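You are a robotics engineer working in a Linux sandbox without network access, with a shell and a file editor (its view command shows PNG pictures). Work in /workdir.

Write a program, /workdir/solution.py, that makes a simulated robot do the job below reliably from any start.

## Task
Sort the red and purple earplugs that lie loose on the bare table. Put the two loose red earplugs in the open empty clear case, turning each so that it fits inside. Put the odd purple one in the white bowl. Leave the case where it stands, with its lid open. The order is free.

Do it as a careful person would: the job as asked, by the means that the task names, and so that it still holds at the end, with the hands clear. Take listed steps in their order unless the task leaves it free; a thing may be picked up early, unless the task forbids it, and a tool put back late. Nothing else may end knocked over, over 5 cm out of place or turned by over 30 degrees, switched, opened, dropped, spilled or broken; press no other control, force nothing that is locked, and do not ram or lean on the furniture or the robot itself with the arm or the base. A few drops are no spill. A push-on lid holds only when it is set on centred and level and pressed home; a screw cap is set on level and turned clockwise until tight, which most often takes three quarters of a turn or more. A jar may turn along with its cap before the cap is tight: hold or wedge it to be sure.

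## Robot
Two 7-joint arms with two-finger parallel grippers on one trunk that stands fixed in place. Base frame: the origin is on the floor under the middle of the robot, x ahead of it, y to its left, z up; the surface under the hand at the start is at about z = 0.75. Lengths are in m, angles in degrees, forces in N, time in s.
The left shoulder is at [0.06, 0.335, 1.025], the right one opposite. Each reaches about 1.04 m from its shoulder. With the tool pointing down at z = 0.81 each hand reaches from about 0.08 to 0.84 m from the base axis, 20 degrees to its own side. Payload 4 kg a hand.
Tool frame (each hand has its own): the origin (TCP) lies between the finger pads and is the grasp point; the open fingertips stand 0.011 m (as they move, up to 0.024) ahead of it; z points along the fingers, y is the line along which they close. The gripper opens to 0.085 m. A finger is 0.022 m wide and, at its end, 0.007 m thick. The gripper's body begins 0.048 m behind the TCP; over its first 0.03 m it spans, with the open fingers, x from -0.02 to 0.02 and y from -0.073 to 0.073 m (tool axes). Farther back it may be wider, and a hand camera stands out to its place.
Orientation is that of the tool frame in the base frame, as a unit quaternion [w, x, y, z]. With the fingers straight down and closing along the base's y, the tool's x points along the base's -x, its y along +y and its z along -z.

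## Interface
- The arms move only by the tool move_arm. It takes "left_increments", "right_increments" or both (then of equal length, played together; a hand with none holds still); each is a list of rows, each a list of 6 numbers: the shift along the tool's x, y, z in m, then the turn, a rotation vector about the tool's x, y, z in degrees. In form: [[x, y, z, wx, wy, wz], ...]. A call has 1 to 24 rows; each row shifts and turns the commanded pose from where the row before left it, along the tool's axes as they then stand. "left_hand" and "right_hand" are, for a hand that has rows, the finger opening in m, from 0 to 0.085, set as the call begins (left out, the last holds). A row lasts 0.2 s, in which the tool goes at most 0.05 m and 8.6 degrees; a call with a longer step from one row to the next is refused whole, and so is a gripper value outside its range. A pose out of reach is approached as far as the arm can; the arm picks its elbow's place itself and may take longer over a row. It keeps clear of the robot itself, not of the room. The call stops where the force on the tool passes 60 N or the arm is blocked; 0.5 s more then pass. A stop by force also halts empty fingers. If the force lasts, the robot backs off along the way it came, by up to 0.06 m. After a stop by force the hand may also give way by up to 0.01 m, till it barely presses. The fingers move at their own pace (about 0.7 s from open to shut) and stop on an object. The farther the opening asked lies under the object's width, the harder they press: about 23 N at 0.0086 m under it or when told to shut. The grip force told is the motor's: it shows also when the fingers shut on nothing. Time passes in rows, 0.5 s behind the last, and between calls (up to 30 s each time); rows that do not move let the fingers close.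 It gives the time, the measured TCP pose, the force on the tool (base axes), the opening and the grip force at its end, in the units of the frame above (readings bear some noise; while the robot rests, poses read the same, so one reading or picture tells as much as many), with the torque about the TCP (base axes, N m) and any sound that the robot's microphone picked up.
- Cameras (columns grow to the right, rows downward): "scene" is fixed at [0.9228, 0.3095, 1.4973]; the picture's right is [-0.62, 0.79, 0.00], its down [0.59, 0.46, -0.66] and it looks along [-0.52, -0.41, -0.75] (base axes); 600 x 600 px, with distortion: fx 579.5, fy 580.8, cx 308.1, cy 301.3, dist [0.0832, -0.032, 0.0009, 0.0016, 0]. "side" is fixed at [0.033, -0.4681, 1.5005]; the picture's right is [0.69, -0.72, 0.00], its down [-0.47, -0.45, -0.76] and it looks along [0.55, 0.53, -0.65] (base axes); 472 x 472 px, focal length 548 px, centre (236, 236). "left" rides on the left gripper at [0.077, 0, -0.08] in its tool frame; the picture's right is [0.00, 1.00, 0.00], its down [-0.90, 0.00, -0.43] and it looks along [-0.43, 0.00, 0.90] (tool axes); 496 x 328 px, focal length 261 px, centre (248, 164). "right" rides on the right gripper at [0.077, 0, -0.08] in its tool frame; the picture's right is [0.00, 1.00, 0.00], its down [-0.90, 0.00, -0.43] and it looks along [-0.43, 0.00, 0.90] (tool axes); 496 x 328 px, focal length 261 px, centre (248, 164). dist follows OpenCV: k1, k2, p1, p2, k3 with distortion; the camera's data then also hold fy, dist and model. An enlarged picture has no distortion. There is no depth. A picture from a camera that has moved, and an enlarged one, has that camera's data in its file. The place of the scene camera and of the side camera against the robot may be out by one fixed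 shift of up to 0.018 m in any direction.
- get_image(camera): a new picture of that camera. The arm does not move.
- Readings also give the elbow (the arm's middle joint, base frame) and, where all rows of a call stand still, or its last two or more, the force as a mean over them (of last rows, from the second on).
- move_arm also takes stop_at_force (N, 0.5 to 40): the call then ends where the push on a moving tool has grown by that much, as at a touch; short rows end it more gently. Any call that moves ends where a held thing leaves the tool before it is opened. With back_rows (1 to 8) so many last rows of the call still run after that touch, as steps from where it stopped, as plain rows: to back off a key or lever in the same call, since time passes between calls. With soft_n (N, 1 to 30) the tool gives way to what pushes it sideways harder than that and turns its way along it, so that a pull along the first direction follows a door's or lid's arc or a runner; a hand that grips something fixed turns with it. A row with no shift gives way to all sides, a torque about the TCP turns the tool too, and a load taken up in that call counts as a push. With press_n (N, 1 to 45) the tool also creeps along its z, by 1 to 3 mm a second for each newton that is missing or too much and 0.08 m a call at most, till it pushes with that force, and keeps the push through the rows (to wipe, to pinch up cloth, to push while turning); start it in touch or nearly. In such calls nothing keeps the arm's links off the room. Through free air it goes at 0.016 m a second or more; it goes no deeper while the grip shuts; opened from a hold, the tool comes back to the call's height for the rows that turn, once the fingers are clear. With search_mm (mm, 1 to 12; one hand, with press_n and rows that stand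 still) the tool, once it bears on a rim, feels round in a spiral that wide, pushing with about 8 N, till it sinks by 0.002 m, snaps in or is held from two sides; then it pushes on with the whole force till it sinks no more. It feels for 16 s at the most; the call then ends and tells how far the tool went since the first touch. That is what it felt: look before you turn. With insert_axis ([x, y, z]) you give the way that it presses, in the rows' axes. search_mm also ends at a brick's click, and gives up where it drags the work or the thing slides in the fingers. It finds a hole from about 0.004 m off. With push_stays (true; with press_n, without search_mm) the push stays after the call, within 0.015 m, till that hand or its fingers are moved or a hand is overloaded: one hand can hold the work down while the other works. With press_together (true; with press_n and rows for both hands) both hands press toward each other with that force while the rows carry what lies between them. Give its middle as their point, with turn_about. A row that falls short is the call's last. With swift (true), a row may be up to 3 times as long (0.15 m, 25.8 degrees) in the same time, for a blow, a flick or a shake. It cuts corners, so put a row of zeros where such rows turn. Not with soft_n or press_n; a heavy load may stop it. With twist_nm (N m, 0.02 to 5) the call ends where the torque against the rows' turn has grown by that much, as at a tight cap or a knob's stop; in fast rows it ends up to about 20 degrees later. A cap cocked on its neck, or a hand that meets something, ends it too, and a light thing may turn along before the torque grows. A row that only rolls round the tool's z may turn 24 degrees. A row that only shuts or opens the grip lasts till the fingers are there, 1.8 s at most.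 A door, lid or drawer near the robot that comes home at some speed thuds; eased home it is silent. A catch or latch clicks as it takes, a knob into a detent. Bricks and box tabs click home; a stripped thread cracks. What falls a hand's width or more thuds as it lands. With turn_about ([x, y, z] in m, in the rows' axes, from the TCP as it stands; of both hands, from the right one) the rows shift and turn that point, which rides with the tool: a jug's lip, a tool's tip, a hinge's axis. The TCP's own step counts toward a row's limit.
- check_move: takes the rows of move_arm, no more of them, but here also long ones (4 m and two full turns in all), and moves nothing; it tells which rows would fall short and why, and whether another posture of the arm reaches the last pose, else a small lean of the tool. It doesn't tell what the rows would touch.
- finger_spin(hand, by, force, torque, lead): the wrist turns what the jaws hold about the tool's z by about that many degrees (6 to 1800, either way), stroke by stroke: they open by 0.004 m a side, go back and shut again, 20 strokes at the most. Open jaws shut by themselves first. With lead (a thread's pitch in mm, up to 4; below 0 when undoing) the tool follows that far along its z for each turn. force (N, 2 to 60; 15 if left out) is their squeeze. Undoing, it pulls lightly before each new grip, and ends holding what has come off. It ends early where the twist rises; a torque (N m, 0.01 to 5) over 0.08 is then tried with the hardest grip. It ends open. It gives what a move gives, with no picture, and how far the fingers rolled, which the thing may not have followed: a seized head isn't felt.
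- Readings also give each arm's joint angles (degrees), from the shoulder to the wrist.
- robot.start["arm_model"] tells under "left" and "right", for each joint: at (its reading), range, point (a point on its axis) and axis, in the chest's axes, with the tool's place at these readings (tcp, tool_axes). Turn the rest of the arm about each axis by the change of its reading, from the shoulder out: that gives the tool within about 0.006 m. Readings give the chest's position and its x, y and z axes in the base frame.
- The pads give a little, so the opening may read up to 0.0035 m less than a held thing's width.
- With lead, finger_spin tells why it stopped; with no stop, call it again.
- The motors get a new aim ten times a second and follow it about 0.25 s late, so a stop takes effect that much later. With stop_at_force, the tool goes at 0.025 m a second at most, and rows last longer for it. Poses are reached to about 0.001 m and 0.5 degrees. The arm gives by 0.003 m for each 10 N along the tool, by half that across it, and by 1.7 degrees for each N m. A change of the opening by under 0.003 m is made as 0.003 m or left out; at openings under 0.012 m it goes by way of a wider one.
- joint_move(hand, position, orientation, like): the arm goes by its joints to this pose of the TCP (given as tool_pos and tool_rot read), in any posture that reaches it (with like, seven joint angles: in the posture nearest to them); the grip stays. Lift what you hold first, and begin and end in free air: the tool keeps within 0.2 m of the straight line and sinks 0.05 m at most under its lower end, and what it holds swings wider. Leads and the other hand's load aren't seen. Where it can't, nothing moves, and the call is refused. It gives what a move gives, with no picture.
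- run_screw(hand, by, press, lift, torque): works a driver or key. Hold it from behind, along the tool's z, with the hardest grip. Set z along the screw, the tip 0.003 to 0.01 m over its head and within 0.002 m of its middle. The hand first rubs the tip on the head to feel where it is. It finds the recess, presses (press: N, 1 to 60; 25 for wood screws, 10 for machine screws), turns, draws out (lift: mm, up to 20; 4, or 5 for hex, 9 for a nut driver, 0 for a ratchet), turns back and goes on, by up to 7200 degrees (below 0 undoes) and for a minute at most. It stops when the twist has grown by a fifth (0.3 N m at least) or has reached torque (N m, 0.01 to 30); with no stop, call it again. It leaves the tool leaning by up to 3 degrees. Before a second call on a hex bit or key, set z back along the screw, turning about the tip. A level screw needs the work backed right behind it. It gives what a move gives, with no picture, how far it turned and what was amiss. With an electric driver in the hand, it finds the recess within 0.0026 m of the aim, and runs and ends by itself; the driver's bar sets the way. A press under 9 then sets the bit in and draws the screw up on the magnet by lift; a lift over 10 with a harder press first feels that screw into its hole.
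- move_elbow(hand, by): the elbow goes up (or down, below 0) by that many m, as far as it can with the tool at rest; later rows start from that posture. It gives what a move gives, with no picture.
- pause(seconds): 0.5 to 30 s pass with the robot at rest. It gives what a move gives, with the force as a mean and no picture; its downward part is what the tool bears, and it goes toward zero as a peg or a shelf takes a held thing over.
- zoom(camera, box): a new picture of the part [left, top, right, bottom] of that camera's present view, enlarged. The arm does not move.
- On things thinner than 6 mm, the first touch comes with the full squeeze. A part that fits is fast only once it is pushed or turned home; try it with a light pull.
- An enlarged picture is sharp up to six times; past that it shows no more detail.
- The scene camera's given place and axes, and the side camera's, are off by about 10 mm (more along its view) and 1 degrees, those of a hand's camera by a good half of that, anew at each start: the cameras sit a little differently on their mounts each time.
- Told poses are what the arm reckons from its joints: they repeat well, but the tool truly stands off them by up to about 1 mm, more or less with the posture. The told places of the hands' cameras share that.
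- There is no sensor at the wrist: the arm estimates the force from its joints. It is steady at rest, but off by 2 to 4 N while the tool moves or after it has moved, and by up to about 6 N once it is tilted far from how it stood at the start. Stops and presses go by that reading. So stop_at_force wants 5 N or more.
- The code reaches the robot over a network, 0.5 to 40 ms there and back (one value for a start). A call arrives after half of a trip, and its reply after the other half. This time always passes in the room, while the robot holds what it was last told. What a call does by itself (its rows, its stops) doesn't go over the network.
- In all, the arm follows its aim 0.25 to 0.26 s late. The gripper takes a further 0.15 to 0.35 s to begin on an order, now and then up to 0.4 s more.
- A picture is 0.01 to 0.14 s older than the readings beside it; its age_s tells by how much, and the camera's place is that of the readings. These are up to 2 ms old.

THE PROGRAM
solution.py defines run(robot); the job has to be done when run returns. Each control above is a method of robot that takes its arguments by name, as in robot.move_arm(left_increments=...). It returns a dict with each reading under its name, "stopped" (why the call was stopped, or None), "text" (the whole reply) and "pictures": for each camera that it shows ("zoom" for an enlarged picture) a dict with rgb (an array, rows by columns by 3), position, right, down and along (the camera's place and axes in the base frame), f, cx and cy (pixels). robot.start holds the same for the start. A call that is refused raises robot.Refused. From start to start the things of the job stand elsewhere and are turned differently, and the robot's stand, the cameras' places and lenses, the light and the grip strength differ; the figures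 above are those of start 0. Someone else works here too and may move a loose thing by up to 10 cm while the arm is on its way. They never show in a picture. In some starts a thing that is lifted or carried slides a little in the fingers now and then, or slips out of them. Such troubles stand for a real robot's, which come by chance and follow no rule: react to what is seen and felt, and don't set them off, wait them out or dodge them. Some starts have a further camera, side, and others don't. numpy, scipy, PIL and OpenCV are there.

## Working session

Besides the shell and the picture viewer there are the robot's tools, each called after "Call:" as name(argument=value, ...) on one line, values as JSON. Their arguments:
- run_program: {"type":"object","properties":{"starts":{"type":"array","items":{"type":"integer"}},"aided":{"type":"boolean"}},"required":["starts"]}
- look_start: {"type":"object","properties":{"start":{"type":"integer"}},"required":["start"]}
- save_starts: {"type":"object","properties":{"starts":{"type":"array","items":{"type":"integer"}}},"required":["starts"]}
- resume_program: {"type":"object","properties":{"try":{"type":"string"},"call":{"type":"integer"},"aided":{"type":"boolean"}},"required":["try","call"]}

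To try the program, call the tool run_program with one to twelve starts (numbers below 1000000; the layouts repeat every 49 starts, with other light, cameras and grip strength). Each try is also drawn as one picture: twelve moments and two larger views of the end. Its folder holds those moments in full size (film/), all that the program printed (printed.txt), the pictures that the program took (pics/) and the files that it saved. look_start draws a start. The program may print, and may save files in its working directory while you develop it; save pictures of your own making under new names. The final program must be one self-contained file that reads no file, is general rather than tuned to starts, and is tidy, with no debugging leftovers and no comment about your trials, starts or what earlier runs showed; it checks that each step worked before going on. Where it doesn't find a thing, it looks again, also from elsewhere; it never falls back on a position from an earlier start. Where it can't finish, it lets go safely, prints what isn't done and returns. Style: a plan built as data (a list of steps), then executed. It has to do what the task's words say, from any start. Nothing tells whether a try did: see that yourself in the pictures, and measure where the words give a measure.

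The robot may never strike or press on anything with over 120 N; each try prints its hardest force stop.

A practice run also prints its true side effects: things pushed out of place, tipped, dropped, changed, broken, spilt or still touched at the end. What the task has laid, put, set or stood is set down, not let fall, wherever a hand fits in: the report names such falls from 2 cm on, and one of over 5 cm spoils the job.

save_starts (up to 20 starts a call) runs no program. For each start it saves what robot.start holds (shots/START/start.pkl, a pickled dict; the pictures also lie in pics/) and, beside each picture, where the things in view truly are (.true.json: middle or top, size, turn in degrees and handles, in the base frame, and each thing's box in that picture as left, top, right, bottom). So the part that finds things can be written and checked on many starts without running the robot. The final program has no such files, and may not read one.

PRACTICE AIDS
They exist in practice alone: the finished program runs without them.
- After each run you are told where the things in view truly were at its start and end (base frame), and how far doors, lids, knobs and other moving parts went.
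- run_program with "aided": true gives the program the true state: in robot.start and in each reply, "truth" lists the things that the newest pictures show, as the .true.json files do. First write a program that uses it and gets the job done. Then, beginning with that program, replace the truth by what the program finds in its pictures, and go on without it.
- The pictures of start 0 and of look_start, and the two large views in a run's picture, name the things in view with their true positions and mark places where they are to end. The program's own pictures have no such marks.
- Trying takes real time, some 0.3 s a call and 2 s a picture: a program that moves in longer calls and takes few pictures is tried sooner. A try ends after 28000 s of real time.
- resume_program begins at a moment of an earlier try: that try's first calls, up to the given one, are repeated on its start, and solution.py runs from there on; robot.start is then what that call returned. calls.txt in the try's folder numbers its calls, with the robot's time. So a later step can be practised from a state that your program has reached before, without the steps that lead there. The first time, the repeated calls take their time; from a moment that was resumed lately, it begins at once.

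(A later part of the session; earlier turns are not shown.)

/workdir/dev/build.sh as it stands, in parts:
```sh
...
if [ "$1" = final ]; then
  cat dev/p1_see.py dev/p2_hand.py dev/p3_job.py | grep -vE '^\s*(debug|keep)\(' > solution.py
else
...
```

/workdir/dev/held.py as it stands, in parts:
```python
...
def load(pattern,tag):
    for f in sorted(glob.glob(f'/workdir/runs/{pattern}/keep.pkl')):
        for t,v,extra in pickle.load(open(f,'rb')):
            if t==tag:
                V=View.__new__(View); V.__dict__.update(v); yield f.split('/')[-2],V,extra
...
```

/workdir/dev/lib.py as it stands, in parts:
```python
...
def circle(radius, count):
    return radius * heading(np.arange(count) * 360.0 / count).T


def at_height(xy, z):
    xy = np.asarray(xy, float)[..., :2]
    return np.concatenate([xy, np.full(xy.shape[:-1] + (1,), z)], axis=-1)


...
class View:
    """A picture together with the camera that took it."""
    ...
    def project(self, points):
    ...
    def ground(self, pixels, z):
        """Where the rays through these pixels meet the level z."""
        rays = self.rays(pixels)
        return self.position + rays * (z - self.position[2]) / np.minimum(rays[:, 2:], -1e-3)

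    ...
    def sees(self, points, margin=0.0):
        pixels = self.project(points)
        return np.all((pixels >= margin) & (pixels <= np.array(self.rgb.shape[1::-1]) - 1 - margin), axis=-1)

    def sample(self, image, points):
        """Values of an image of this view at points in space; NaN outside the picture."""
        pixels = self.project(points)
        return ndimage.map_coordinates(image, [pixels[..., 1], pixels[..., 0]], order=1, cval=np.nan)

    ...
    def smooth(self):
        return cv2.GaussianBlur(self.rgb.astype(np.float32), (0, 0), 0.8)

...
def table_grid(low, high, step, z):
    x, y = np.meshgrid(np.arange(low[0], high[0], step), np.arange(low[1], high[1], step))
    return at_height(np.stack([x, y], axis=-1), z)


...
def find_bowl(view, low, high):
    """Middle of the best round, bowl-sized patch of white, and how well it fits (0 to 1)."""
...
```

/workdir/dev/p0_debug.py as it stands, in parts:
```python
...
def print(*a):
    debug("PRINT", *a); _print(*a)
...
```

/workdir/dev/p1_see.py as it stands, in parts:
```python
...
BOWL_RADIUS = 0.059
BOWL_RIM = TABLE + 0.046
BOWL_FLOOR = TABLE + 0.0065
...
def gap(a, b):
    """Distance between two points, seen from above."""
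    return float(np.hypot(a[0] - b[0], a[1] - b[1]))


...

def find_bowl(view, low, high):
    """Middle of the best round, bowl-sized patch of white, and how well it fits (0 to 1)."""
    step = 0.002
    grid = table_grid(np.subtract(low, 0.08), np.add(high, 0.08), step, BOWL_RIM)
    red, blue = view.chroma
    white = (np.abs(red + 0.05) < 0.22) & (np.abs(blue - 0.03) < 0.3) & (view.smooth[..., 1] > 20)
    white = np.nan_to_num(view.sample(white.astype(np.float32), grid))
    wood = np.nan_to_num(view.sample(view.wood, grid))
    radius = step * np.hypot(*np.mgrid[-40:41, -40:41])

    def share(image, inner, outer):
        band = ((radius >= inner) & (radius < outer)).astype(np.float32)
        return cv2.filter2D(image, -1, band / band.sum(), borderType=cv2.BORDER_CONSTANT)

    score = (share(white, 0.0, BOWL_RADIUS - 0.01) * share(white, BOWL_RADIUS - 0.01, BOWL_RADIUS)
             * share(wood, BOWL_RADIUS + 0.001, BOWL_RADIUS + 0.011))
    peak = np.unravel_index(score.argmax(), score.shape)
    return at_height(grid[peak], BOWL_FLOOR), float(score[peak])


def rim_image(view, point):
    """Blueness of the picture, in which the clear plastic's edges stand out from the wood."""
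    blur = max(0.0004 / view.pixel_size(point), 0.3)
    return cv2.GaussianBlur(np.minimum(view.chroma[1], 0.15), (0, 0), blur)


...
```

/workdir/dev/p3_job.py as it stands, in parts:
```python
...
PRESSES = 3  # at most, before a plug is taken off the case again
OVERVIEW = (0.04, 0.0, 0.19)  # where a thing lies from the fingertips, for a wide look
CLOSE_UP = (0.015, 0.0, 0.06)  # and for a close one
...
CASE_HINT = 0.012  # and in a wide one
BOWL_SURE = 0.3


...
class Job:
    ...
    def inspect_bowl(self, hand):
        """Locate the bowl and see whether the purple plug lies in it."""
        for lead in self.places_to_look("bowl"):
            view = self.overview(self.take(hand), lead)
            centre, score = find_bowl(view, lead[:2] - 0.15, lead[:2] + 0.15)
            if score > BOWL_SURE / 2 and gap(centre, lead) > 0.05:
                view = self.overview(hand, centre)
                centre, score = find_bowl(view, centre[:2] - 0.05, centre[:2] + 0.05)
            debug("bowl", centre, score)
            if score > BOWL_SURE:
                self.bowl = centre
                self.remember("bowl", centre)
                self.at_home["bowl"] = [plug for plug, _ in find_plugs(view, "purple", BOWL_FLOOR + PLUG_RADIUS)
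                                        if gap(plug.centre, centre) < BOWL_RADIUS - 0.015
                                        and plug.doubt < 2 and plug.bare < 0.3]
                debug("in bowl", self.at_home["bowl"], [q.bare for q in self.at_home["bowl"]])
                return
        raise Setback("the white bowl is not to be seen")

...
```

View /workdir/dev/m.png

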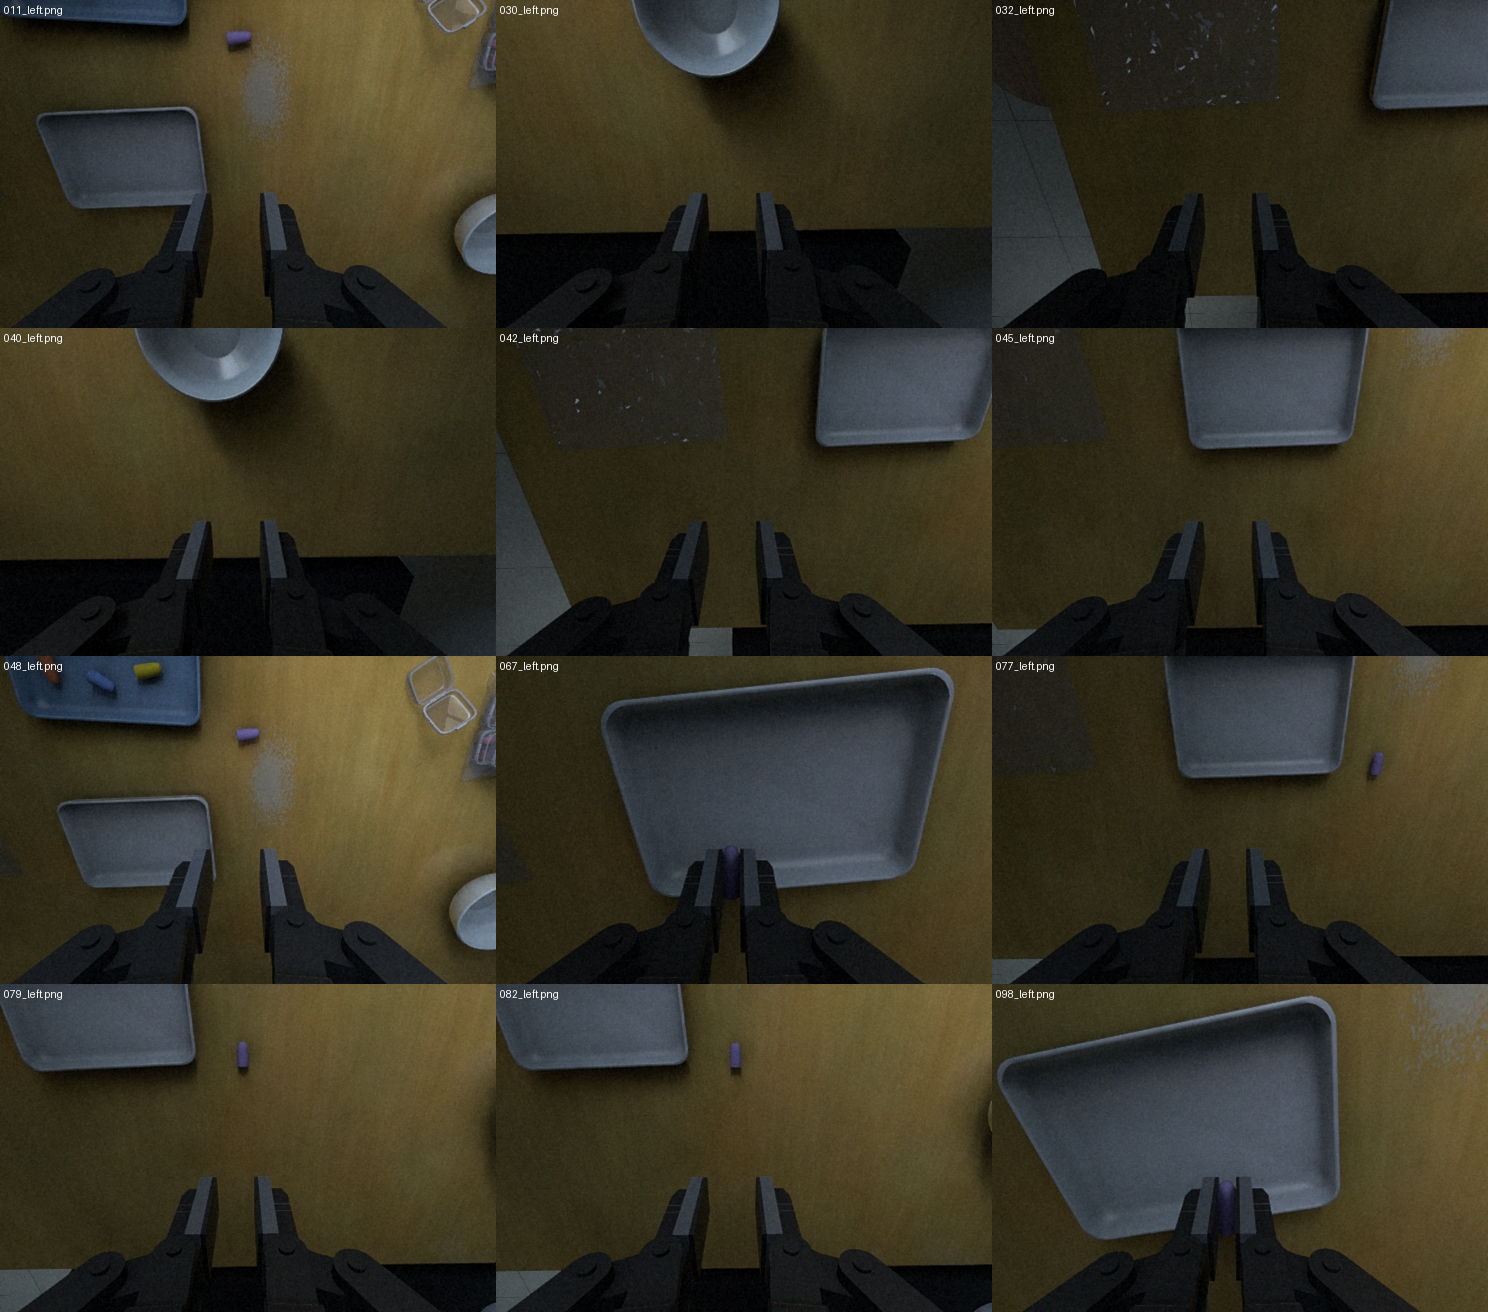

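Call:
save_starts(starts=[30,31,32,33,34,35,36,37,38,39,40,41,42,43,44,45,46,47,48])

```text
shots/30: start.pkl, pics/000_scene.true.json, pics/000_right.true.json, pics/000_left.true.json, pics/000_side.true.json
shots/31: start.pkl, pics/000_scene.true.json, pics/000_right.true.json, pics/000_left.true.json, pics/000_side.true.json
shots/32: start.pkl, pics/000_scene.true.json, pics/000_right.true.json, pics/000_left.true.json, pics/000_side.true.json
shots/33: start.pkl, pics/000_scene.true.json, pics/000_right.true.json, pics/000_left.true.json, pics/000_side.true.json
shots/34: start.pkl, pics/000_scene.true.json, pics/000_right.true.json, pics/000_left.true.json, pics/000_side.true.json
shots/35: start.pkl, pics/000_scene.true.json, pics/000_right.true.json, pics/000_left.true.json, pics/000_side.true.json
shots/36: start.pkl, pics/000_scene.true.json, pics/000_right.true.json, pics/000_left.true.json, pics/000_side.true.json
shots/37: start.pkl, pics/000_scene.true.json, pics/000_right.true.json, pics/000_left.true.json, pics/000_side.true.json
shots/38: start.pkl, pics/000_scene.true.json, pics/000_right.true.json, pics/000_left.true.json, pics/000_side.true.json
shots/39: start.pkl, pics/000_scene.true.json, pics/000_right.true.json, pics/000_left.true.json, pics/000_side.true.json
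shots/40: start.pkl, pics/000_scene.true.json, pics/000_right.true.json, pics/000_left.true.json, pics/000_side.true.json
shots/41: start.pkl, pics/000_scene.true.json, pics/000_right.true.json, pics/000_left.true.json, pics/000_side.true.json
shots/42: start.pkl, pics/000_scene.true.json, pics/000_right.true.json, pics/000_left.true.json, pics/000_side.true.json
shots/43: start.pkl, pics/000_scene.true.json, pics/000_right.true.json, pics/000_left.true.json, pics/000_side.true.json
shots/44: start.pkl, pics/000_scene.true.json, pics/000_right.true.json, pics/000_left.true.json, pics/000_side.true.json
shots/45: start.pkl, pics/000_scene.true.json, pics/000_right.true.json, pics/000_left.true.json, pics/000_side.true.json
shots/46: start.pkl, pics/000_scene.true.json, pics/000_right.true.json, pics/000_left.true.json, pics/000_side.true.json
shots/47: start.pkl, pics/000_scene.true.json, pics/000_right.true.json, pics/000_left.true.json, pics/000_side.true.json
shots/48: start.pkl, pics/000_scene.true.json, pics/000_right.true.json, pics/000_left.true.json, pics/000_side.true.json
```

```bash
cd /workdir && ls runs | sed 's/_start.*//' | uniq -c | tr '\n' ' '; cat runs/020_start42/pics/030_left.json; ls shots/3/pics; python3 -c "
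import json;d=json.load(open('shots/3/pics/000_scene.true.json'));print(type(d));print([x for x in (d if isinstance(d,list) else d['things']) if 'bowl' in str(x) or 'tray' in str(x)])"; nproc
```

```text
      1 003       1 004       1 005       4 006      12 007       6 008       3 009       2 010      12 011       1 012      10 013      12 014       9 015       6 016       5 017      12 018       9 019      10 020 {"position": [0.4619, -0.2011, 1.0463], "right": [-0.0038, -1.0, 0.0003], "down": [-0.9009, 0.0036, 0.4342], "along": [-0.4342, 0.0014, -0.9009], "f": 260.7, "cx": 248.0, "cy": 164.0, "age_s": 0.04}000_left.json
000_left.png
000_left.true.json
000_right.json
000_right.png
000_right.true.json
000_scene.json
000_scene.png
000_scene.true.json
000_side.json
000_side.png
000_side.true.json
<class 'dict'>
[{'name': 'bowl', 'centre': [0.492, -0.244, 0.773], 'size': [0.12, 0.117, 0.046], 'yaw': -7.0, 'tilt': 0, 'foot_top_z': [0.75, 0.796], 'box': [351, 207, 413, 254]}, {'name': 'sorting tray', 'centre': [0.58, 0.33, 0.761], 'size': [0.17, 0.12, 0.022], 'yaw': -88.0, 'tilt': 0, 'foot_top_z': [0.75, 0.772], 'box': [300, 456, 404, 593]}]
2
```

```bash
cd /workdir && cat > dev/data.py <<'E'
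import json,glob,os,re,numpy as np
from PIL import Image
def truth(start):
    out={}
    for f in glob.glob(f'/workdir/shots/{start%49}/pics/*.true.json'):
        for t in json.load(open(f))['things']:
            out.setdefault(t['name'],{})[tuple(t['centre'])]=t
    return out
def bowl(start):
    return np.array(next(iter(truth(start)['bowl'])))
def pic(f):
    d=json.load(open(f[:-4]+'.json')); d['rgb']=np.array(Image.open(f).convert('RGB')); return d
def runs(lo=11,hi=999):
    for d in sorted(glob.glob('/workdir/runs/*_start*')):
        m=re.match(r'(\d+)_start(\d+)$',os.path.basename(d))
        if m and lo<=int(m[1])<=hi: yield d,int(m[2])
E
cat > dev/t20.py <<'E'
import sys; sys.path.insert(0,'/workdir/dev')
from data import *
import lib as L
for f in ['030','040','045','067','077']:
    v=L.View(pic(f'/workdir/runs/020_start42/pics/{f}_left.png'))
    c=v.ground([[248,78]],0.75)[0]
    print(f,c.round(3),L.find_bowl(v,c[:2]-.15,c[:2]+.15), bowl(42))
for cam in ('scene','side'):
    for f in sorted(glob.glob(f'/workdir/runs/020_start42/pics/*_{cam}.png'))[:3]:
        print(f,L.find_bowl(L.View(pic(f)),*L.WORK_AREA))
n=0
for d,s in runs():
    n+=len(glob.glob(d+'/pics/*_left.png')+glob.glob(d+'/pics/*_right.png'))
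print(n)
E
python3 dev/t20.py
```

```text
030 [ 0.422 -0.202  0.75 ] (array([ 0.43449601, -0.1735824 ,  0.7565    ]), 0.10715632140636444) [ 0.484 -0.179  0.773]
040 [ 0.419 -0.203  0.75 ] (array([ 0.43139632, -0.17265564,  0.7565    ]), 0.09629625082015991) [ 0.484 -0.179  0.773]
045 [0.564 0.318 0.75 ] (array([0.57401261, 0.31569679, 0.7565    ]), 0.3335411250591278) [ 0.484 -0.179  0.773]
067 [0.622 0.303 0.75 ] (array([0.58771201, 0.30867534, 0.7565    ]), 0.3351174294948578) [ 0.484 -0.179  0.773]
077 [0.565 0.306 0.75 ] (array([0.57311742, 0.31413804, 0.7565    ]), 0.3387824594974518) [ 0.484 -0.179  0.773]
/workdir/runs/020_start42/pics/000_scene.png (array([ 0.424 , -0.202 ,  0.7565]), 0.5136501789093018)
/workdir/runs/020_start42/pics/007_scene.png (array([ 0.424 , -0.202 ,  0.7565]), 0.5128509402275085)
/workdir/runs/020_start42/pics/036_scene.png (array([ 0.424 , -0.202 ,  0.7565]), 0.5122920274734497)
/workdir/runs/020_start42/pics/000_side.png (array([ 0.486 , -0.174 ,  0.7565]), 0.8612639307975769)
/workdir/runs/020_start42/pics/008_side.png (array([0.556 , 0.506 , 0.7565]), 0.45815709233283997)
/workdir/runs/020_start42/pics/037_side.png (array([0.56  , 0.446 , 0.7565]), 0.44872862100601196)
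1328
```

```bash
cd /workdir && cat > dev/t21.py <<'E'
import sys,pickle; sys.path.insert(0,'/workdir/dev')
from data import *
import lib as L, cv2
from multiprocessing import Pool
cv2.setNumThreads(1)
R=L.BOWL_RADIUS
def maps(view):
    step=0.002
    grid=L.table_grid((0.25,-0.6),(1.05,0.6),step,L.BOWL_RIM)
    red,blue=view.chroma
    white=(np.abs(red+0.05)<0.22)&(np.abs(blue-0.03)<0.3)&(view.smooth[...,1]>20)
    w=view.sample(white.astype(np.float32),grid); seen=np.isfinite(w).astype(np.float32); w=np.nan_to_num(w)
    wood=np.nan_to_num(view.sample(view.wood,grid))
    radius=step*np.hypot(*np.mgrid[-40:41,-40:41])
    def share(image,a,b):
        band=((radius>=a)&(radius<b)).astype(np.float32)
        return cv2.filter2D(image,-1,band/band.sum(),borderType=cv2.BORDER_CONSTANT)
    def rel(image,a,b): return share(image,a,b)/np.maximum(share(seen,a,b),0.35)
    old=share(w,0,R-.01)*share(w,R-.01,R)*share(wood,R+.001,R+.011)
    norm=rel(w,0,R-.01)*rel(w,R-.01,R)*rel(wood,R+.001,R+.011)
    edge=share(w,0,R-.01)*np.maximum(share(w,R-.006,R-.001)-share(w,R+.003,R+.008),0)
    nedge=rel(w,0,R-.01)*np.maximum(rel(w,R-.006,R-.001)-rel(w,R+.003,R+.008),0)
    return grid,dict(old=old,norm=norm,edge=edge,nedge=nedge),share(seen,R-.002,R+.008)
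def one(a):
    f,s=a
    v=L.View(pic(f)); b=bowl(s)
    grid,m,vis=maps(v)
    d=np.linalg.norm(grid[...,:2]-b[:2],axis=-1)
    near=d<(0.08 if 'scene' in f or 'side' in f else 0.025); far=d>0.11
    o=dict(f=f,h=v.position[2],vis=float(vis.flat[d.argmin()]))
    for k,x in m.items():
        i=np.where(near,x,-1).argmax(); j=np.where(far,x,-1).argmax()
        o[k]=(float(x.flat[i]),float(d.flat[i]),float(x.flat[j]),grid.reshape(-1,3)[j].round(2))
    return o
if __name__=='__main__':
    jobs=[]
    for d,s in runs(13):
        fs=sorted(glob.glob(d+'/pics/*_left.png')+glob.glob(d+'/pics/*_right.png'))
        fs=[f for f in fs if '/000_' not in f][:16]
        fs+=[f for f in glob.glob(d+'/pics/00[1-9]_scene.png')+glob.glob(d+'/pics/00[1-9]_side.png')]
        jobs+=[(f,s) for f in fs]
    print(len(jobs))
    with Pool(2) as p: res=p.map(one,jobs,8)
    pickle.dump(res,open('/workdir/dev/t21.pkl','wb'))
E
time python3 dev/t21.py; cat > dev/t22.py <<'E'
import pickle,numpy as np
res=pickle.load(open('/workdir/dev/t21.pkl','rb'))
q=lambda x:np.percentile(x,[0,2,10,50,90,98,100]).round(2) if len(x) else None
hand=[r for r in res if 'left' in r['f'] or 'right' in r['f']]
groups={'wide full':[r for r in hand if r['h']>1.0 and r['vis']>.97],'wide .7-.97':[r for r in hand if r['h']>1.0 and .7<r['vis']<=.97],'wide .3-.7':[r for r in hand if r['h']>1.0 and .3<r['vis']<=.7],'close':[r for r in hand if r['h']<1.0],'scene':[r for r in res if 'scene' in r['f']],'side':[r for r in res if 'side' in r['f']],'all hand':hand}
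for g,rs in groups.items():
    print(g,len(rs),'vis',q([r['vis'] for r in rs]))
    for k in ('old','norm','edge','nedge'):
        print('   ',k,'true',q([r[k][0] for r in rs]),'false',q([r[k][2] for r in rs]),'err',q([1000*r[k][1] for r in rs])[3:])
E
python3 dev/t22.py
```

```text
1006
wide full 316 vis [0.97 0.98 0.99 1.   1.   1.   1.  ]
    old true [0.26 0.31 0.47 0.76 0.94 0.97 0.98] false [0.03 0.07 0.11 0.19 0.45 0.47 0.49] err [ 4.24 11.4  24.21 24.7 ]
    norm true [0.26 0.31 0.47 0.81 0.94 0.97 0.98] false [0.03 0.13 0.18 0.37 0.59 0.62 0.63] err [ 4.24 11.05 20.91 24.7 ]
    edge true [0.3  0.38 0.49 0.94 0.99 1.   1.  ] false [0.03 0.08 0.11 0.22 0.45 0.51 0.57] err [ 4.24  9.49 16.49 24.08]
    nedge true [0.3  0.38 0.49 0.93 0.99 1.   1.  ] false [0.03 0.1  0.14 0.37 0.6  0.63 0.64] err [ 4.24  9.49 16.49 24.08]
wide .7-.97 106 vis [0.7  0.71 0.73 0.83 0.97 0.97 0.97]
    old true [0.23 0.23 0.36 0.56 0.82 0.9  0.94] false [0.03 0.05 0.08 0.2  0.46 0.47 0.48] err [ 6.32 19.14 23.52 24.52]
    norm true [0.27 0.27 0.44 0.77 0.93 0.97 0.99] false [0.06 0.09 0.17 0.43 0.56 0.6  0.62] err [ 5.61 12.81 17.67 19.21]
    edge true [0.3  0.31 0.44 0.75 0.97 1.   1.  ] false [0.04 0.06 0.11 0.24 0.45 0.54 0.59] err [ 5.1  14.21 19.67 24.52]
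    nedge true [0.26 0.26 0.47 0.86 0.99 1.   1.  ] false [0.05 0.08 0.13 0.43 0.54 0.61 0.63] err [ 5.1   9.35 15.43 16.4 ]
wide .3-.7 135 vis [0.3  0.3  0.34 0.49 0.67 0.69 0.7 ]
    old true [0.01 0.02 0.03 0.12 0.37 0.42 0.54] false [0.02 0.02 0.1  0.28 0.47 0.48 0.49] err [12.53 24.56 24.76 24.84]
    norm true [0.21 0.33 0.39 0.63 0.88 0.96 0.96] false [0.05 0.08 0.18 0.46 0.55 0.61 0.64] err [ 8.49 23.7  24.67 24.84]
    edge true [0.02 0.04 0.06 0.25 0.53 0.65 0.76] false [0.02 0.03 0.11 0.29 0.46 0.51 0.6 ] err [ 9.06 23.57 24.6  24.84]
    nedge true [0.17 0.33 0.42 0.65 0.97 0.99 1.  ] false [0.04 0.09 0.13 0.44 0.53 0.62 0.64] err [ 8.   21.47 24.26 24.6 ]
close 76 vis [-0. -0.  1.  1.  1.  1.  1.]
    old true [ 0.   -0.    0.35  0.56  0.68  0.7   0.73] false [0.   0.   0.   0.02 0.05 0.34 0.35] err [ 5.    9.19 25.   25.  ]
    norm true [ 0.   -0.    0.35  0.56  0.68  0.72  0.89] false [0.01 0.01 0.03 0.19 0.39 0.57 0.62] err [ 5.    9.19 25.   25.  ]
    edge true [0.   0.   0.38 0.66 0.76 0.77 0.83] false [0.   0.   0.   0.04 0.08 0.34 0.34] err [ 4.47 10.17 18.11 24.02]
    nedge true [0.   0.   0.38 0.66 0.76 0.77 0.97] false [0.   0.   0.03 0.19 0.35 0.54 0.59] err [ 4.47 10.17 18.11 24.02]
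scene 73 vis [1. 1. 1. 1. 1. 1. 1.]
    old true [0.51 0.56 0.58 0.69 0.88 0.95 0.95] false [0.36 0.36 0.36 0.4  0.44 0.45 0.46] err [17.26 32.39 38.77 64.26]
    norm true [0.51 0.56 0.58 0.69 0.88 0.95 0.95] false [0.36 0.36 0.39 0.43 0.61 0.67 0.67] err [17.26 32.39 38.77 64.26]
    edge true [0.52 0.59 0.62 0.75 0.96 1.   1.  ] false [0.3  0.3  0.31 0.39 0.46 0.53 0.53] err [17.26 32.39 38.44 61.68]
    nedge true [0.52 0.59 0.62 0.75 0.96 1.   1.  ] false [0.32 0.35 0.36 0.43 0.69 0.75 0.75] err [17.26 32.39 38.44 61.68]
side 73 vis [1. 1. 1. 1. 1. 1. 1.]
    old true [0.   0.22 0.52 0.7  0.82 0.92 0.92] false [0.22 0.31 0.37 0.41 0.44 0.46 0.46] err [15.3  24.99 65.71 72.92]
    norm true [0.   0.22 0.52 0.7  0.82 0.92 0.92] false [0.22 0.36 0.39 0.45 0.57 0.6  0.63] err [15.3  24.99 65.71 72.92]
    edge true [0.   0.17 0.57 0.8  0.97 1.   1.  ] false [0.3  0.3  0.32 0.37 0.43 0.48 0.54] err [15.3  25.6  51.9  79.88]
    nedge true [0.   0.16 0.57 0.8  0.97 1.   1.  ] false [0.17 0.3  0.36 0.44 0.57 0.65 0.65] err [15.3  25.6  51.9  79.98]
all hand 860 vis [-0.   -0.    0.    0.88  1.    1.    1.  ]
    old true [0.   0.   0.   0.44 0.88 0.95 0.98] false [0.   0.01 0.06 0.2  0.46 0.48 0.49] err [ 8.54 24.74 25.   25.  ]
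    norm true [0.   0.   0.   0.58 0.91 0.96 0.99] false [0.01 0.05 0.17 0.42 0.57 0.61 0.64] err [ 7.14 24.74 25.   25.  ]
    edge true [0.   0.   0.   0.53 0.98 1.   1.  ] false [0.   0.01 0.07 0.22 0.45 0.5  0.6 ] err [ 7.07 24.04 24.74 25.  ]
    nedge true [0.   0.   0.   0.63 0.98 1.   1.  ] false [0.   0.07 0.13 0.4  0.55 0.62 0.68] err [ 7.07 24.   24.73 25.  ]
real	4m24.218s
user	7m56.509s
sys	0m39.737s
```

```bash
cd /workdir && cat > dev/t23.py <<'E'
import sys,pickle,re; sys.path.insert(0,'/workdir/dev')
from data import *
import lib as L
from PIL import ImageDraw
res=pickle.load(open('/workdir/dev/t21.pkl','rb'))
hand=[r for r in res if ('left' in r['f'] or 'right' in r['f'])]
for r in hand:
    s=int(re.search(r'_start(\d+)',r['f'])[1]); d=json.load(open(r['f'][:-4]+'.json')); v=L.View(d)
    r['px']=v.project(L.at_height(bowl(s),L.BOWL_RIM))
aim=[r for r in hand if r['h']>1.0 and r['vis']>.97 and abs(r['px'][0]-248)<90 and r['px'][1]<135]
q=lambda x:np.percentile(x,[0,2,10,50,90,98,100]).round(2)
print(len(aim),q([r['old'][0] for r in aim]),q([r['edge'][0] for r in aim]))
close=[r for r in hand if r['h']<1.0 and r['vis']>.5]
print(len(close),q([r['old'][0] for r in close]),q([r['edge'][0] for r in close]))
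sel=sorted(aim,key=lambda r:r['edge'][0])[:4]+sorted(close,key=lambda r:r['edge'][0])[:4]+sorted(hand,key=lambda r:-r['edge'][2])[:4]
W=Image.new('RGB',(372*4,246*3))
for i,r in enumerate(sel):
    im=Image.open(r['f']).convert('RGB').resize((372,246))
    ImageDraw.Draw(im).text((4,230),r['f'][14:]+' %.2f %.2f | %.2f'%(r['old'][0],r['edge'][0],r['edge'][2]),fill='white')
    W.paste(im,(372*(i%4),246*(i//4)))
W.save('/workdir/dev/m.png')
E
python3 dev/t23.py
```

```text
166 [0.5  0.59 0.7  0.86 0.95 0.98 0.98] [0.49 0.65 0.85 0.97 1.   1.   1.  ]
73 [0.22 0.29 0.38 0.56 0.68 0.7  0.73] [0.27 0.33 0.4  0.67 0.76 0.77 0.83]
```

View /workdir/dev/m.png

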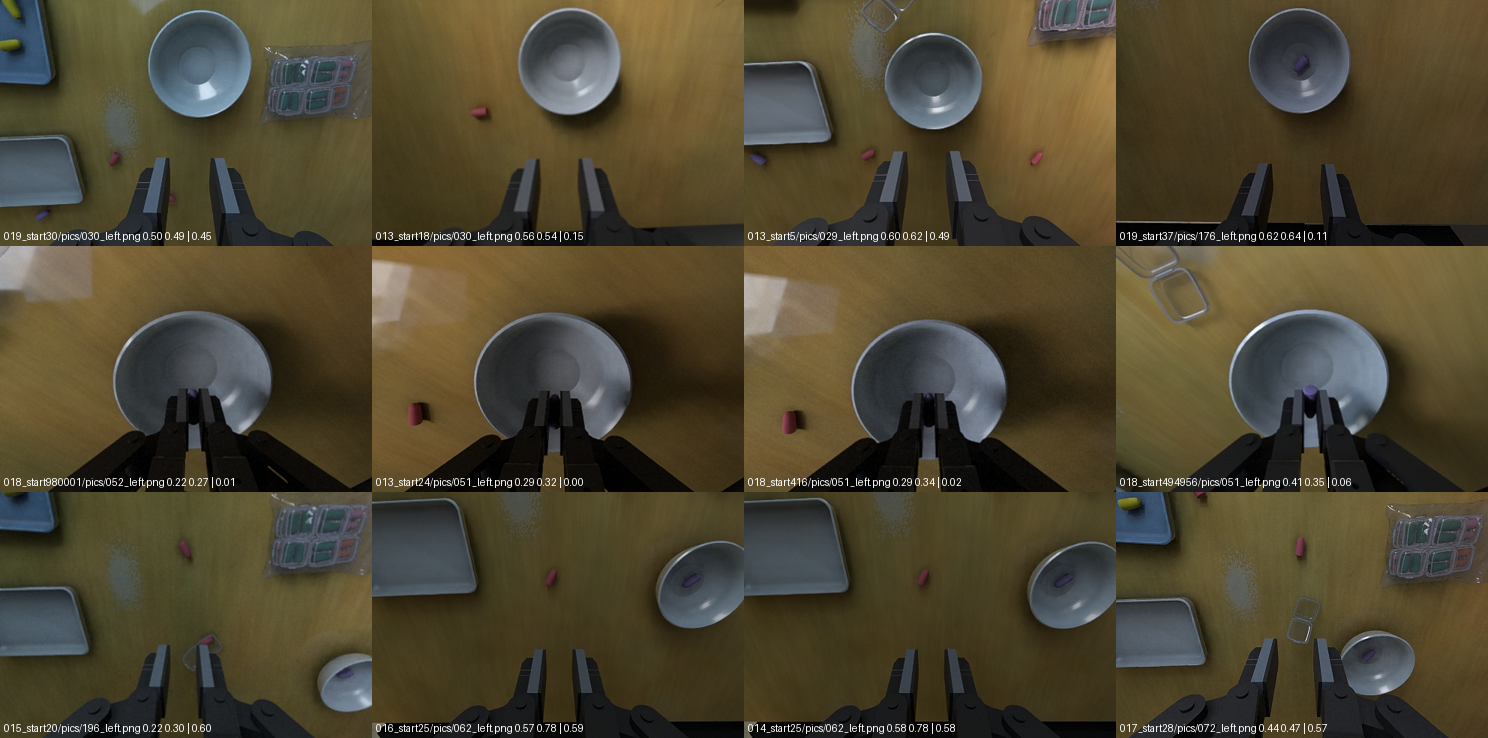

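```bash
cd /workdir && cat > dev/t24.py <<'E'
import sys,pickle; sys.path.insert(0,'/workdir/dev')
from data import *
import lib as L, cv2
from multiprocessing import Pool
cv2.setNumThreads(1)
R=L.BOWL_RADIUS
def maps(view):
    step=0.002
    grid=L.table_grid((0.25,-0.6),(1.05,0.6),step,L.BOWL_RIM)
    red,blue=view.chroma
    white=(np.abs(red+0.05)<0.28)&(np.abs(blue-0.08)<0.36)&(view.smooth[...,1]>16)
    w=view.sample(white.astype(np.float32),grid); seen=np.isfinite(w).astype(np.float32); w=np.nan_to_num(w)
    radius=step*np.hypot(*np.mgrid[-40:41,-40:41])
    def share(image,a,b):
        band=((radius>=a)&(radius<b)).astype(np.float32)
        return cv2.filter2D(image,-1,band/band.sum(),borderType=cv2.BORDER_CONSTANT)
    vis=share(seen,R-.003,R+.003)
    s=(2*w-1)*seen
    rings=[share(s,r-.001,r+.001) for r in np.arange(R-.006,R+.0101,.002)]
    rim=np.max([a-b for a,b in zip(rings,rings[2:])],axis=0)/2
    fill=share(w,0,R-.01)/np.maximum(share(seen,0,R-.01),.2)
    return grid,dict(rim=rim,fill=rim*fill,norm=rim*fill/np.maximum(vis,.4),norm2=rim*fill/np.maximum(vis,.6)),vis,white
def one(a):
    f,s=a
    v=L.View(pic(f)); b=bowl(s)
    grid,m,vis,white=maps(v)
    d=np.linalg.norm(grid[...,:2]-b[:2],axis=-1)
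    near=d<(0.08 if 'scene' in f or 'side' in f else 0.035); far=d>0.11
    o=dict(f=f,h=v.position[2],vis=float(vis.flat[d.argmin()]),px=v.project(L.at_height(b,L.BOWL_RIM)))
    P=L.at_height(b[:2]+L.circle(0.035,40),L.BOWL_RIM)
    if v.sees(P).all(): o['chroma']=[float(np.median(v.sample(c,P))) for c in (*v.chroma,v.smooth[...,1])]
    for k,x in m.items():
        i=np.where(near,x,-1).argmax(); j=np.where(far,x,-1).argmax()
        o[k]=(float(x.flat[i]),float(d.flat[i]),float(x.flat[j]),grid.reshape(-1,3)[j].round(2))
    return o
if __name__=='__main__':
    import re
    old=pickle.load(open('/workdir/dev/t21.pkl','rb'))
    jobs=[(r['f'],int(re.search(r'_start(\d+)',r['f'])[1])) for r in old]
    with Pool(2) as p: res=p.map(one,jobs,8)
    pickle.dump(res,open('/workdir/dev/t24.pkl','wb'))
E
time python3 dev/t24.py; cat > dev/t25.py <<'E'
import pickle,numpy as np
res=pickle.load(open('/workdir/dev/t24.pkl','rb'))
q=lambda x:np.percentile(x,[0,2,10,50,90,98,100]).round(2) if len(x) else None
hand=[r for r in res if 'left' in r['f'] or 'right' in r['f']]
aim=[r for r in hand if r['h']>1.0 and r['vis']>.97 and abs(r['px'][0]-248)<90 and r['px'][1]<135]
groups={'aimed':aim,'wide .7-.97':[r for r in hand if r['h']>1.0 and .7<r['vis']<=.97],'wide .3-.7':[r for r in hand if r['h']>1.0 and .3<r['vis']<=.7],'close':[r for r in hand if r['h']<1.0 and r['vis']>.5],'scene':[r for r in res if 'scene' in r['f']],'side':[r for r in res if 'side' in r['f']],'all hand':hand}
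for g,rs in groups.items():
    print(g,len(rs))
    for k in ('rim','fill','norm','norm2'):
        print('   ',k,'true',q([r[k][0] for r in rs]),'false',q([r[k][2] for r in rs])[3:],'wins',np.mean([r[k][0]>r[k][2] for r in rs]).round(2))
for i in range(3): print(q([r['chroma'][i] for r in aim if 'chroma' in r]), q([r['chroma'][i] for r in groups['scene'] if 'chroma' in r]))
E
python3 dev/t25.py
```

```text
aimed 201
    rim true [0.7  0.75 0.82 0.91 0.98 0.99 1.  ] false [0.22 0.28 0.3  0.35] wins 1.0
    fill true [0.7  0.74 0.82 0.9  0.98 0.99 1.  ] false [0.14 0.19 0.3  0.35] wins 1.0
    norm true [0.74 0.79 0.83 0.91 0.98 0.99 1.  ] false [0.24 0.39 0.48 0.53] wins 1.0
    norm2 true [0.74 0.79 0.83 0.91 0.98 0.99 1.  ] false [0.21 0.31 0.41 0.45] wins 1.0
wide .7-.97 75
    rim true [0.25 0.25 0.34 0.54 0.82 0.92 0.99] false [0.28 0.32 0.35 0.36] wins 0.93
    fill true [0.23 0.24 0.33 0.54 0.81 0.92 0.99] false [0.26 0.32 0.35 0.36] wins 0.93
    norm true [0.29 0.29 0.44 0.66 0.96 0.99 1.  ] false [0.37 0.44 0.47 0.5 ] wins 0.92
    norm2 true [0.29 0.29 0.44 0.66 0.96 0.99 1.  ] false [0.3  0.41 0.44 0.46] wins 0.92
wide .3-.7 126
    rim true [0.18 0.19 0.22 0.33 0.5  0.64 0.76] false [0.26 0.32 0.35 0.36] wins 0.71
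    fill true [0.09 0.17 0.21 0.33 0.5  0.63 0.76] false [0.23 0.31 0.35 0.36] wins 0.73
    norm true [0.23 0.35 0.45 0.63 0.94 0.99 1.  ] false [0.36 0.43 0.49 0.54] wins 0.96
    norm2 true [0.16 0.28 0.35 0.53 0.79 0.96 1.  ] false [0.31 0.38 0.43 0.45] wins 0.94
close 73
    rim true [0.42 0.52 0.71 0.79 0.83 0.85 0.85] false [0.15 0.18 0.22 0.24] wins 1.0
    fill true [0.35 0.47 0.61 0.71 0.78 0.79 0.82] false [0.09 0.13 0.22 0.24] wins 1.0
    norm true [0.35 0.47 0.61 0.71 0.78 0.81 0.85] false [0.21 0.33 0.52 0.55] wins 1.0
    norm2 true [0.35 0.47 0.61 0.71 0.78 0.81 0.85] false [0.15 0.22 0.37 0.39] wins 1.0
scene 73
    rim true [0.55 0.57 0.59 0.68 0.85 0.95 0.95] false [0.31 0.34 0.35 0.35] wins 1.0
    fill true [0.55 0.57 0.59 0.68 0.85 0.95 0.95] false [0.31 0.33 0.35 0.35] wins 1.0
    norm true [0.55 0.57 0.59 0.68 0.85 0.95 0.95] false [0.35 0.5  0.56 0.56] wins 1.0
    norm2 true [0.55 0.57 0.59 0.68 0.85 0.95 0.95] false [0.32 0.36 0.39 0.48] wins 1.0
side 73
    rim true [0.   0.12 0.52 0.66 0.88 0.94 0.97] false [0.3  0.33 0.35 0.37] wins 0.96
    fill true [0.   0.12 0.52 0.66 0.88 0.94 0.97] false [0.3  0.32 0.35 0.37] wins 0.96
    norm true [0.   0.12 0.52 0.66 0.88 0.94 0.97] false [0.34 0.46 0.51 0.51] wins 0.96
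    norm2 true [0.   0.12 0.52 0.66 0.88 0.94 0.97] false [0.33 0.39 0.51 0.51] wins 0.96
all hand 860
    rim true [0.   0.   0.   0.53 0.93 0.98 1.  ] false [0.25 0.32 0.35 0.38] wins 0.69
    fill true [0.   0.   0.   0.52 0.93 0.98 1.  ] false [0.19 0.31 0.35 0.38] wins 0.69
    norm true [0.   0.   0.   0.66 0.95 0.99 1.  ] false [0.34 0.44 0.5  0.55] wins 0.72
    norm2 true [0.   0.   0.   0.64 0.94 0.98 1.  ] false [0.29 0.38 0.44 0.47] wins 0.72
[-0.21 -0.15 -0.14 -0.1  -0.02  0.    0.01] [-0.25 -0.22 -0.16 -0.09 -0.04  0.    0.04]
[-0.01  0.02  0.05  0.09  0.12  0.14  0.15] [-0.    0.01  0.05  0.1   0.14  0.17  0.19]
[ 48.75  55.92  65.57  79.   102.7  121.35 130.74] [ 67.06  67.06  86.51 104.93 140.95 147.91 159.64]
real	2m29.642s
user	4m23.564s
sys	0m29.852s
```

```bash
cd /workdir && python3 - <<'E'
import re
p='dev/p1_see.py'; s=open(p).read()
a=s.index('def find_bowl'); b=s.index('def rim_image')
s=s[:a]+'''def find_bowl(view, low, high):
    """Middle of the likeliest bowl, be it partly out of the picture, and the share of its round rim that shows."""
    step = 0.002
    grid = table_grid(np.subtract(low, 0.08), np.add(high, 0.08), step, BOWL_RIM)
    red, blue = view.chroma
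    white = (np.abs(red + 0.08) < 0.28) & (np.abs(blue - 0.08) < 0.36) & (view.smooth[..., 1] > 16)
    white = view.sample(white - np.float32(0.5), grid)
    seen, white = np.isfinite(white).astype(np.float32), np.nan_to_num(white)
    radius = step * np.hypot(*np.mgrid[-40:41, -40:41])

    def mean(image, inner, outer):
        band = ((radius >= inner) & (radius < outer)).astype(np.float32)
        return cv2.filter2D(image, -1, band / band.sum(), borderType=cv2.BORDER_CONSTANT)

    rings = [mean(white, middle - step / 2, middle + step / 2) for middle in BOWL_RADIUS + step * np.arange(-3, 6)]
    rim = np.max([inner - outer for inner, outer in zip(rings, rings[2:])], axis=0)
    filling = 0.5 + mean(white, 0.0, BOWL_RADIUS - 0.01) / np.maximum(mean(seen, 0.0, BOWL_RADIUS - 0.01), 0.2)
    score = rim * filling / np.maximum(mean(seen, BOWL_RADIUS - step, BOWL_RADIUS + step), 0.6)
    peak = np.unravel_index(score.argmax(), score.shape)
    return at_height(grid[peak], BOWL_FLOOR), float(rim[peak])


'''+s[b:]
open(p,'w').write(s)
p='dev/p3_job.py'; s=open(p).read()
s=s.replace('OVERVIEW = (0.04, 0.0, 0.19)','OVERVIEW = (0.015, 0.0, 0.2)')
s=s.replace('BOWL_SURE = 0.3\n','BOWL_SURE = 0.5  # share of the rim\nBOWL_HINT = 0.15\n')
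s=s.replace('if score > BOWL_SURE / 2 and gap(centre, lead) > 0.05:','if score > BOWL_HINT and gap(centre, lead) > 0.03:')
open(p,'w').write(s)
E
cat dev/p0_debug.py; grep -nE '^\s*(debug|keep)\(' dev/p*.py | cut -c1-220
```

```text
# ---------------------------------------------------------------- dev only
import pickle as _pickle, time as _time
np.set_printoptions(suppress=True, precision=4, linewidth=250)
_LOG = []
def _fmt(a):
    if isinstance(a, Plug): return f"Plug({a.colour[0]} {(1000*a.centre).round(1)} yaw {wrap(a.yaw):.0f} pitch {a.pitch:.0f} doubt {a.doubt:.1f})"
    if isinstance(a, Case): return f"Case({(1000*a.centre[:2]).round(1)} yaw {wrap(a.yaw):.1f} s {a.score:.3f})"
    if isinstance(a, Pose): return f"Pose({(1000*a.tip).round(1)} yaw {a.yaw:.0f} lean {np.round(a.lean)})"
    if isinstance(a, Grip): return f"Grip({_fmt(a.pose)} open {a.opening:.3f} held {_fmt(a.held)} sq {a.square} cost {a.cost:.1f})"
    if isinstance(a, (list, tuple)): return "[" + ", ".join(_fmt(x) for x in a) + "]"
    if isinstance(a, dict): return "{" + ", ".join(f"{k}: {_fmt(x)}" for k, x in a.items()) + "}"
    if isinstance(a, np.ndarray): return str(a.round(3 if np.abs(a).max() < 1 and a.shape == (3,) else 2))
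    if isinstance(a, float): return f"{a:.4g}"
    return str(a)
_ROBOT = [None, 0, 0.0, None]
def debug(*a):
    with open("log.txt", "a") as f: f.write(f"[{_ROBOT[1]} t{_ROBOT[2]:.0f} c{_time.process_time():.0f}] " + " ".join(_fmt(x) for x in a) + "\n")
def keep(tag, view, *extra):
    _LOG.append((tag, {k: getattr(view, k) for k in ("rgb", "position", "axes", "focal", "middle", "distortion")}, [dict(vars(e)) if hasattr(e, "__dict__") else e for e in extra] + [_ROBOT[3]]))
    _pickle.dump(_LOG, open("keep.pkl", "wb"))
class _Spy:
    def __init__(s, robot): s.r = robot; s.start = robot.start; s.Refused = robot.Refused; s.seen = {}
    def __getattr__(s, name):
        def call(**k):
            r = getattr(s.r, name)(**k); _ROBOT[1] += 1; _ROBOT[2] = r.get("time", _ROBOT[2]); _ROBOT[3] = r.get("truth")
            if r.get("stopped"): debug("STOPPED", name, r["stopped"])
            return r
        return call
_run, _print = run, print
def print(*a):
    debug("PRINT", *a); _print(*a)
def run(robot):
    _run(_Spy(robot))
dev/p0_debug.py:33:    debug("PRINT", *a); _print(*a)
dev/p1_see.py:377:    debug("plugs", colour, np.round(sizes, 2), "misfit", round(misfit, 2), plugs, "top", [round(1000 * (q.points()[:, 2].max() - PACKED_TOP), 1) for q in plugs])
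dev/p2_hand.py:180:            debug("shut", opening, self.opening, self.reading[self.name + "_grip_force"])
dev/p2_hand.py:234:        debug("calibration", self.name, fit.x, np.linalg.norm(misses(fit.x), axis=1))
dev/p3_job.py:159:    debug("slot", 1000 * _, 1000 * case.local(point)[:2], wrap(yaw - case.yaw, 180))
dev/p3_job.py:257:        debug("leads", self.leads)
dev/p3_job.py:280:                debug("found", plugs)
dev/p3_job.py:299:            debug("bowl", centre, score)
dev/p3_job.py:306:                debug("in bowl", self.at_home["bowl"], [q.bare for q in self.at_home["bowl"]])
dev/p3_job.py:319:        debug("case", a, b, sorted({round(p[0].score + p[1].score, 2) for p in pairs})[-4:])
dev/p3_job.py:335:            debug("case guesses", guesses[:3])
dev/p3_job.py:340:        keep("case", views[0], self.case)
dev/p3_job.py:341:        keep("case", views[1], self.case)
dev/p3_job.py:403:        debug("grip", grip, "plug", plug)
dev/p3_job.py:414:        debug("last look", 1000 * (now.centre - plug.centre))
dev/p3_job.py:418:        debug("at grip", 1000 * (hand.pose.tip - grip.pose.tip), hand.reading["stopped"])
dev/p3_job.py:426:        keep("lifted", hand.zoom(hand.pose.tip, 0.025), hand.pose, grip.held)
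dev/p3_job.py:446:        debug("release", pose, 1000 * (hand.pose.tip - pose.tip), hand.opening, hand.reading["stopped"])
dev/p3_job.py:474:        debug("bowl again", 1000 * (centre - self.bowl), score)
dev/p3_job.py:483:        debug("case again", 1000 * (case.centre - self.case.centre), case.yaw - self.case.yaw, case.score)
dev/p3_job.py:486:        keep("carried", hand.zoom(hand.pose.tip, 0.025), hand.pose, self.grip.held)
dev/p3_job.py:490:        keep("held", hand.zoom(hand.pose.tip, 0.025), hand.pose, self.grip.held)
dev/p3_job.py:512:        debug("push", pose, 1000 * shift, 1000 * short, hand.reading["stopped"])
```

```bash
cd /workdir && python3 - <<'E'
from PIL import Image, ImageDraw
import glob,os
fs=sorted(glob.glob('runs/020_start41/pics/*.png'))
fs=[f for f in fs if 33<=int(os.path.basename(f)[:3])<=62][:8]
W=Image.new('RGB',(372*4,246*2))
for i,f in enumerate(fs):
    im=Image.open(f).convert('RGB').resize((372,246)).point(lambda v:min(255,int(v*1.3)))
    ImageDraw.Draw(im).text((4,4),os.path.basename(f),fill='white')
    W.paste(im,(372*(i%4),246*(i//4)))
W.save('/workdir/dev/m.png')
E
```

```text
(no output)
```

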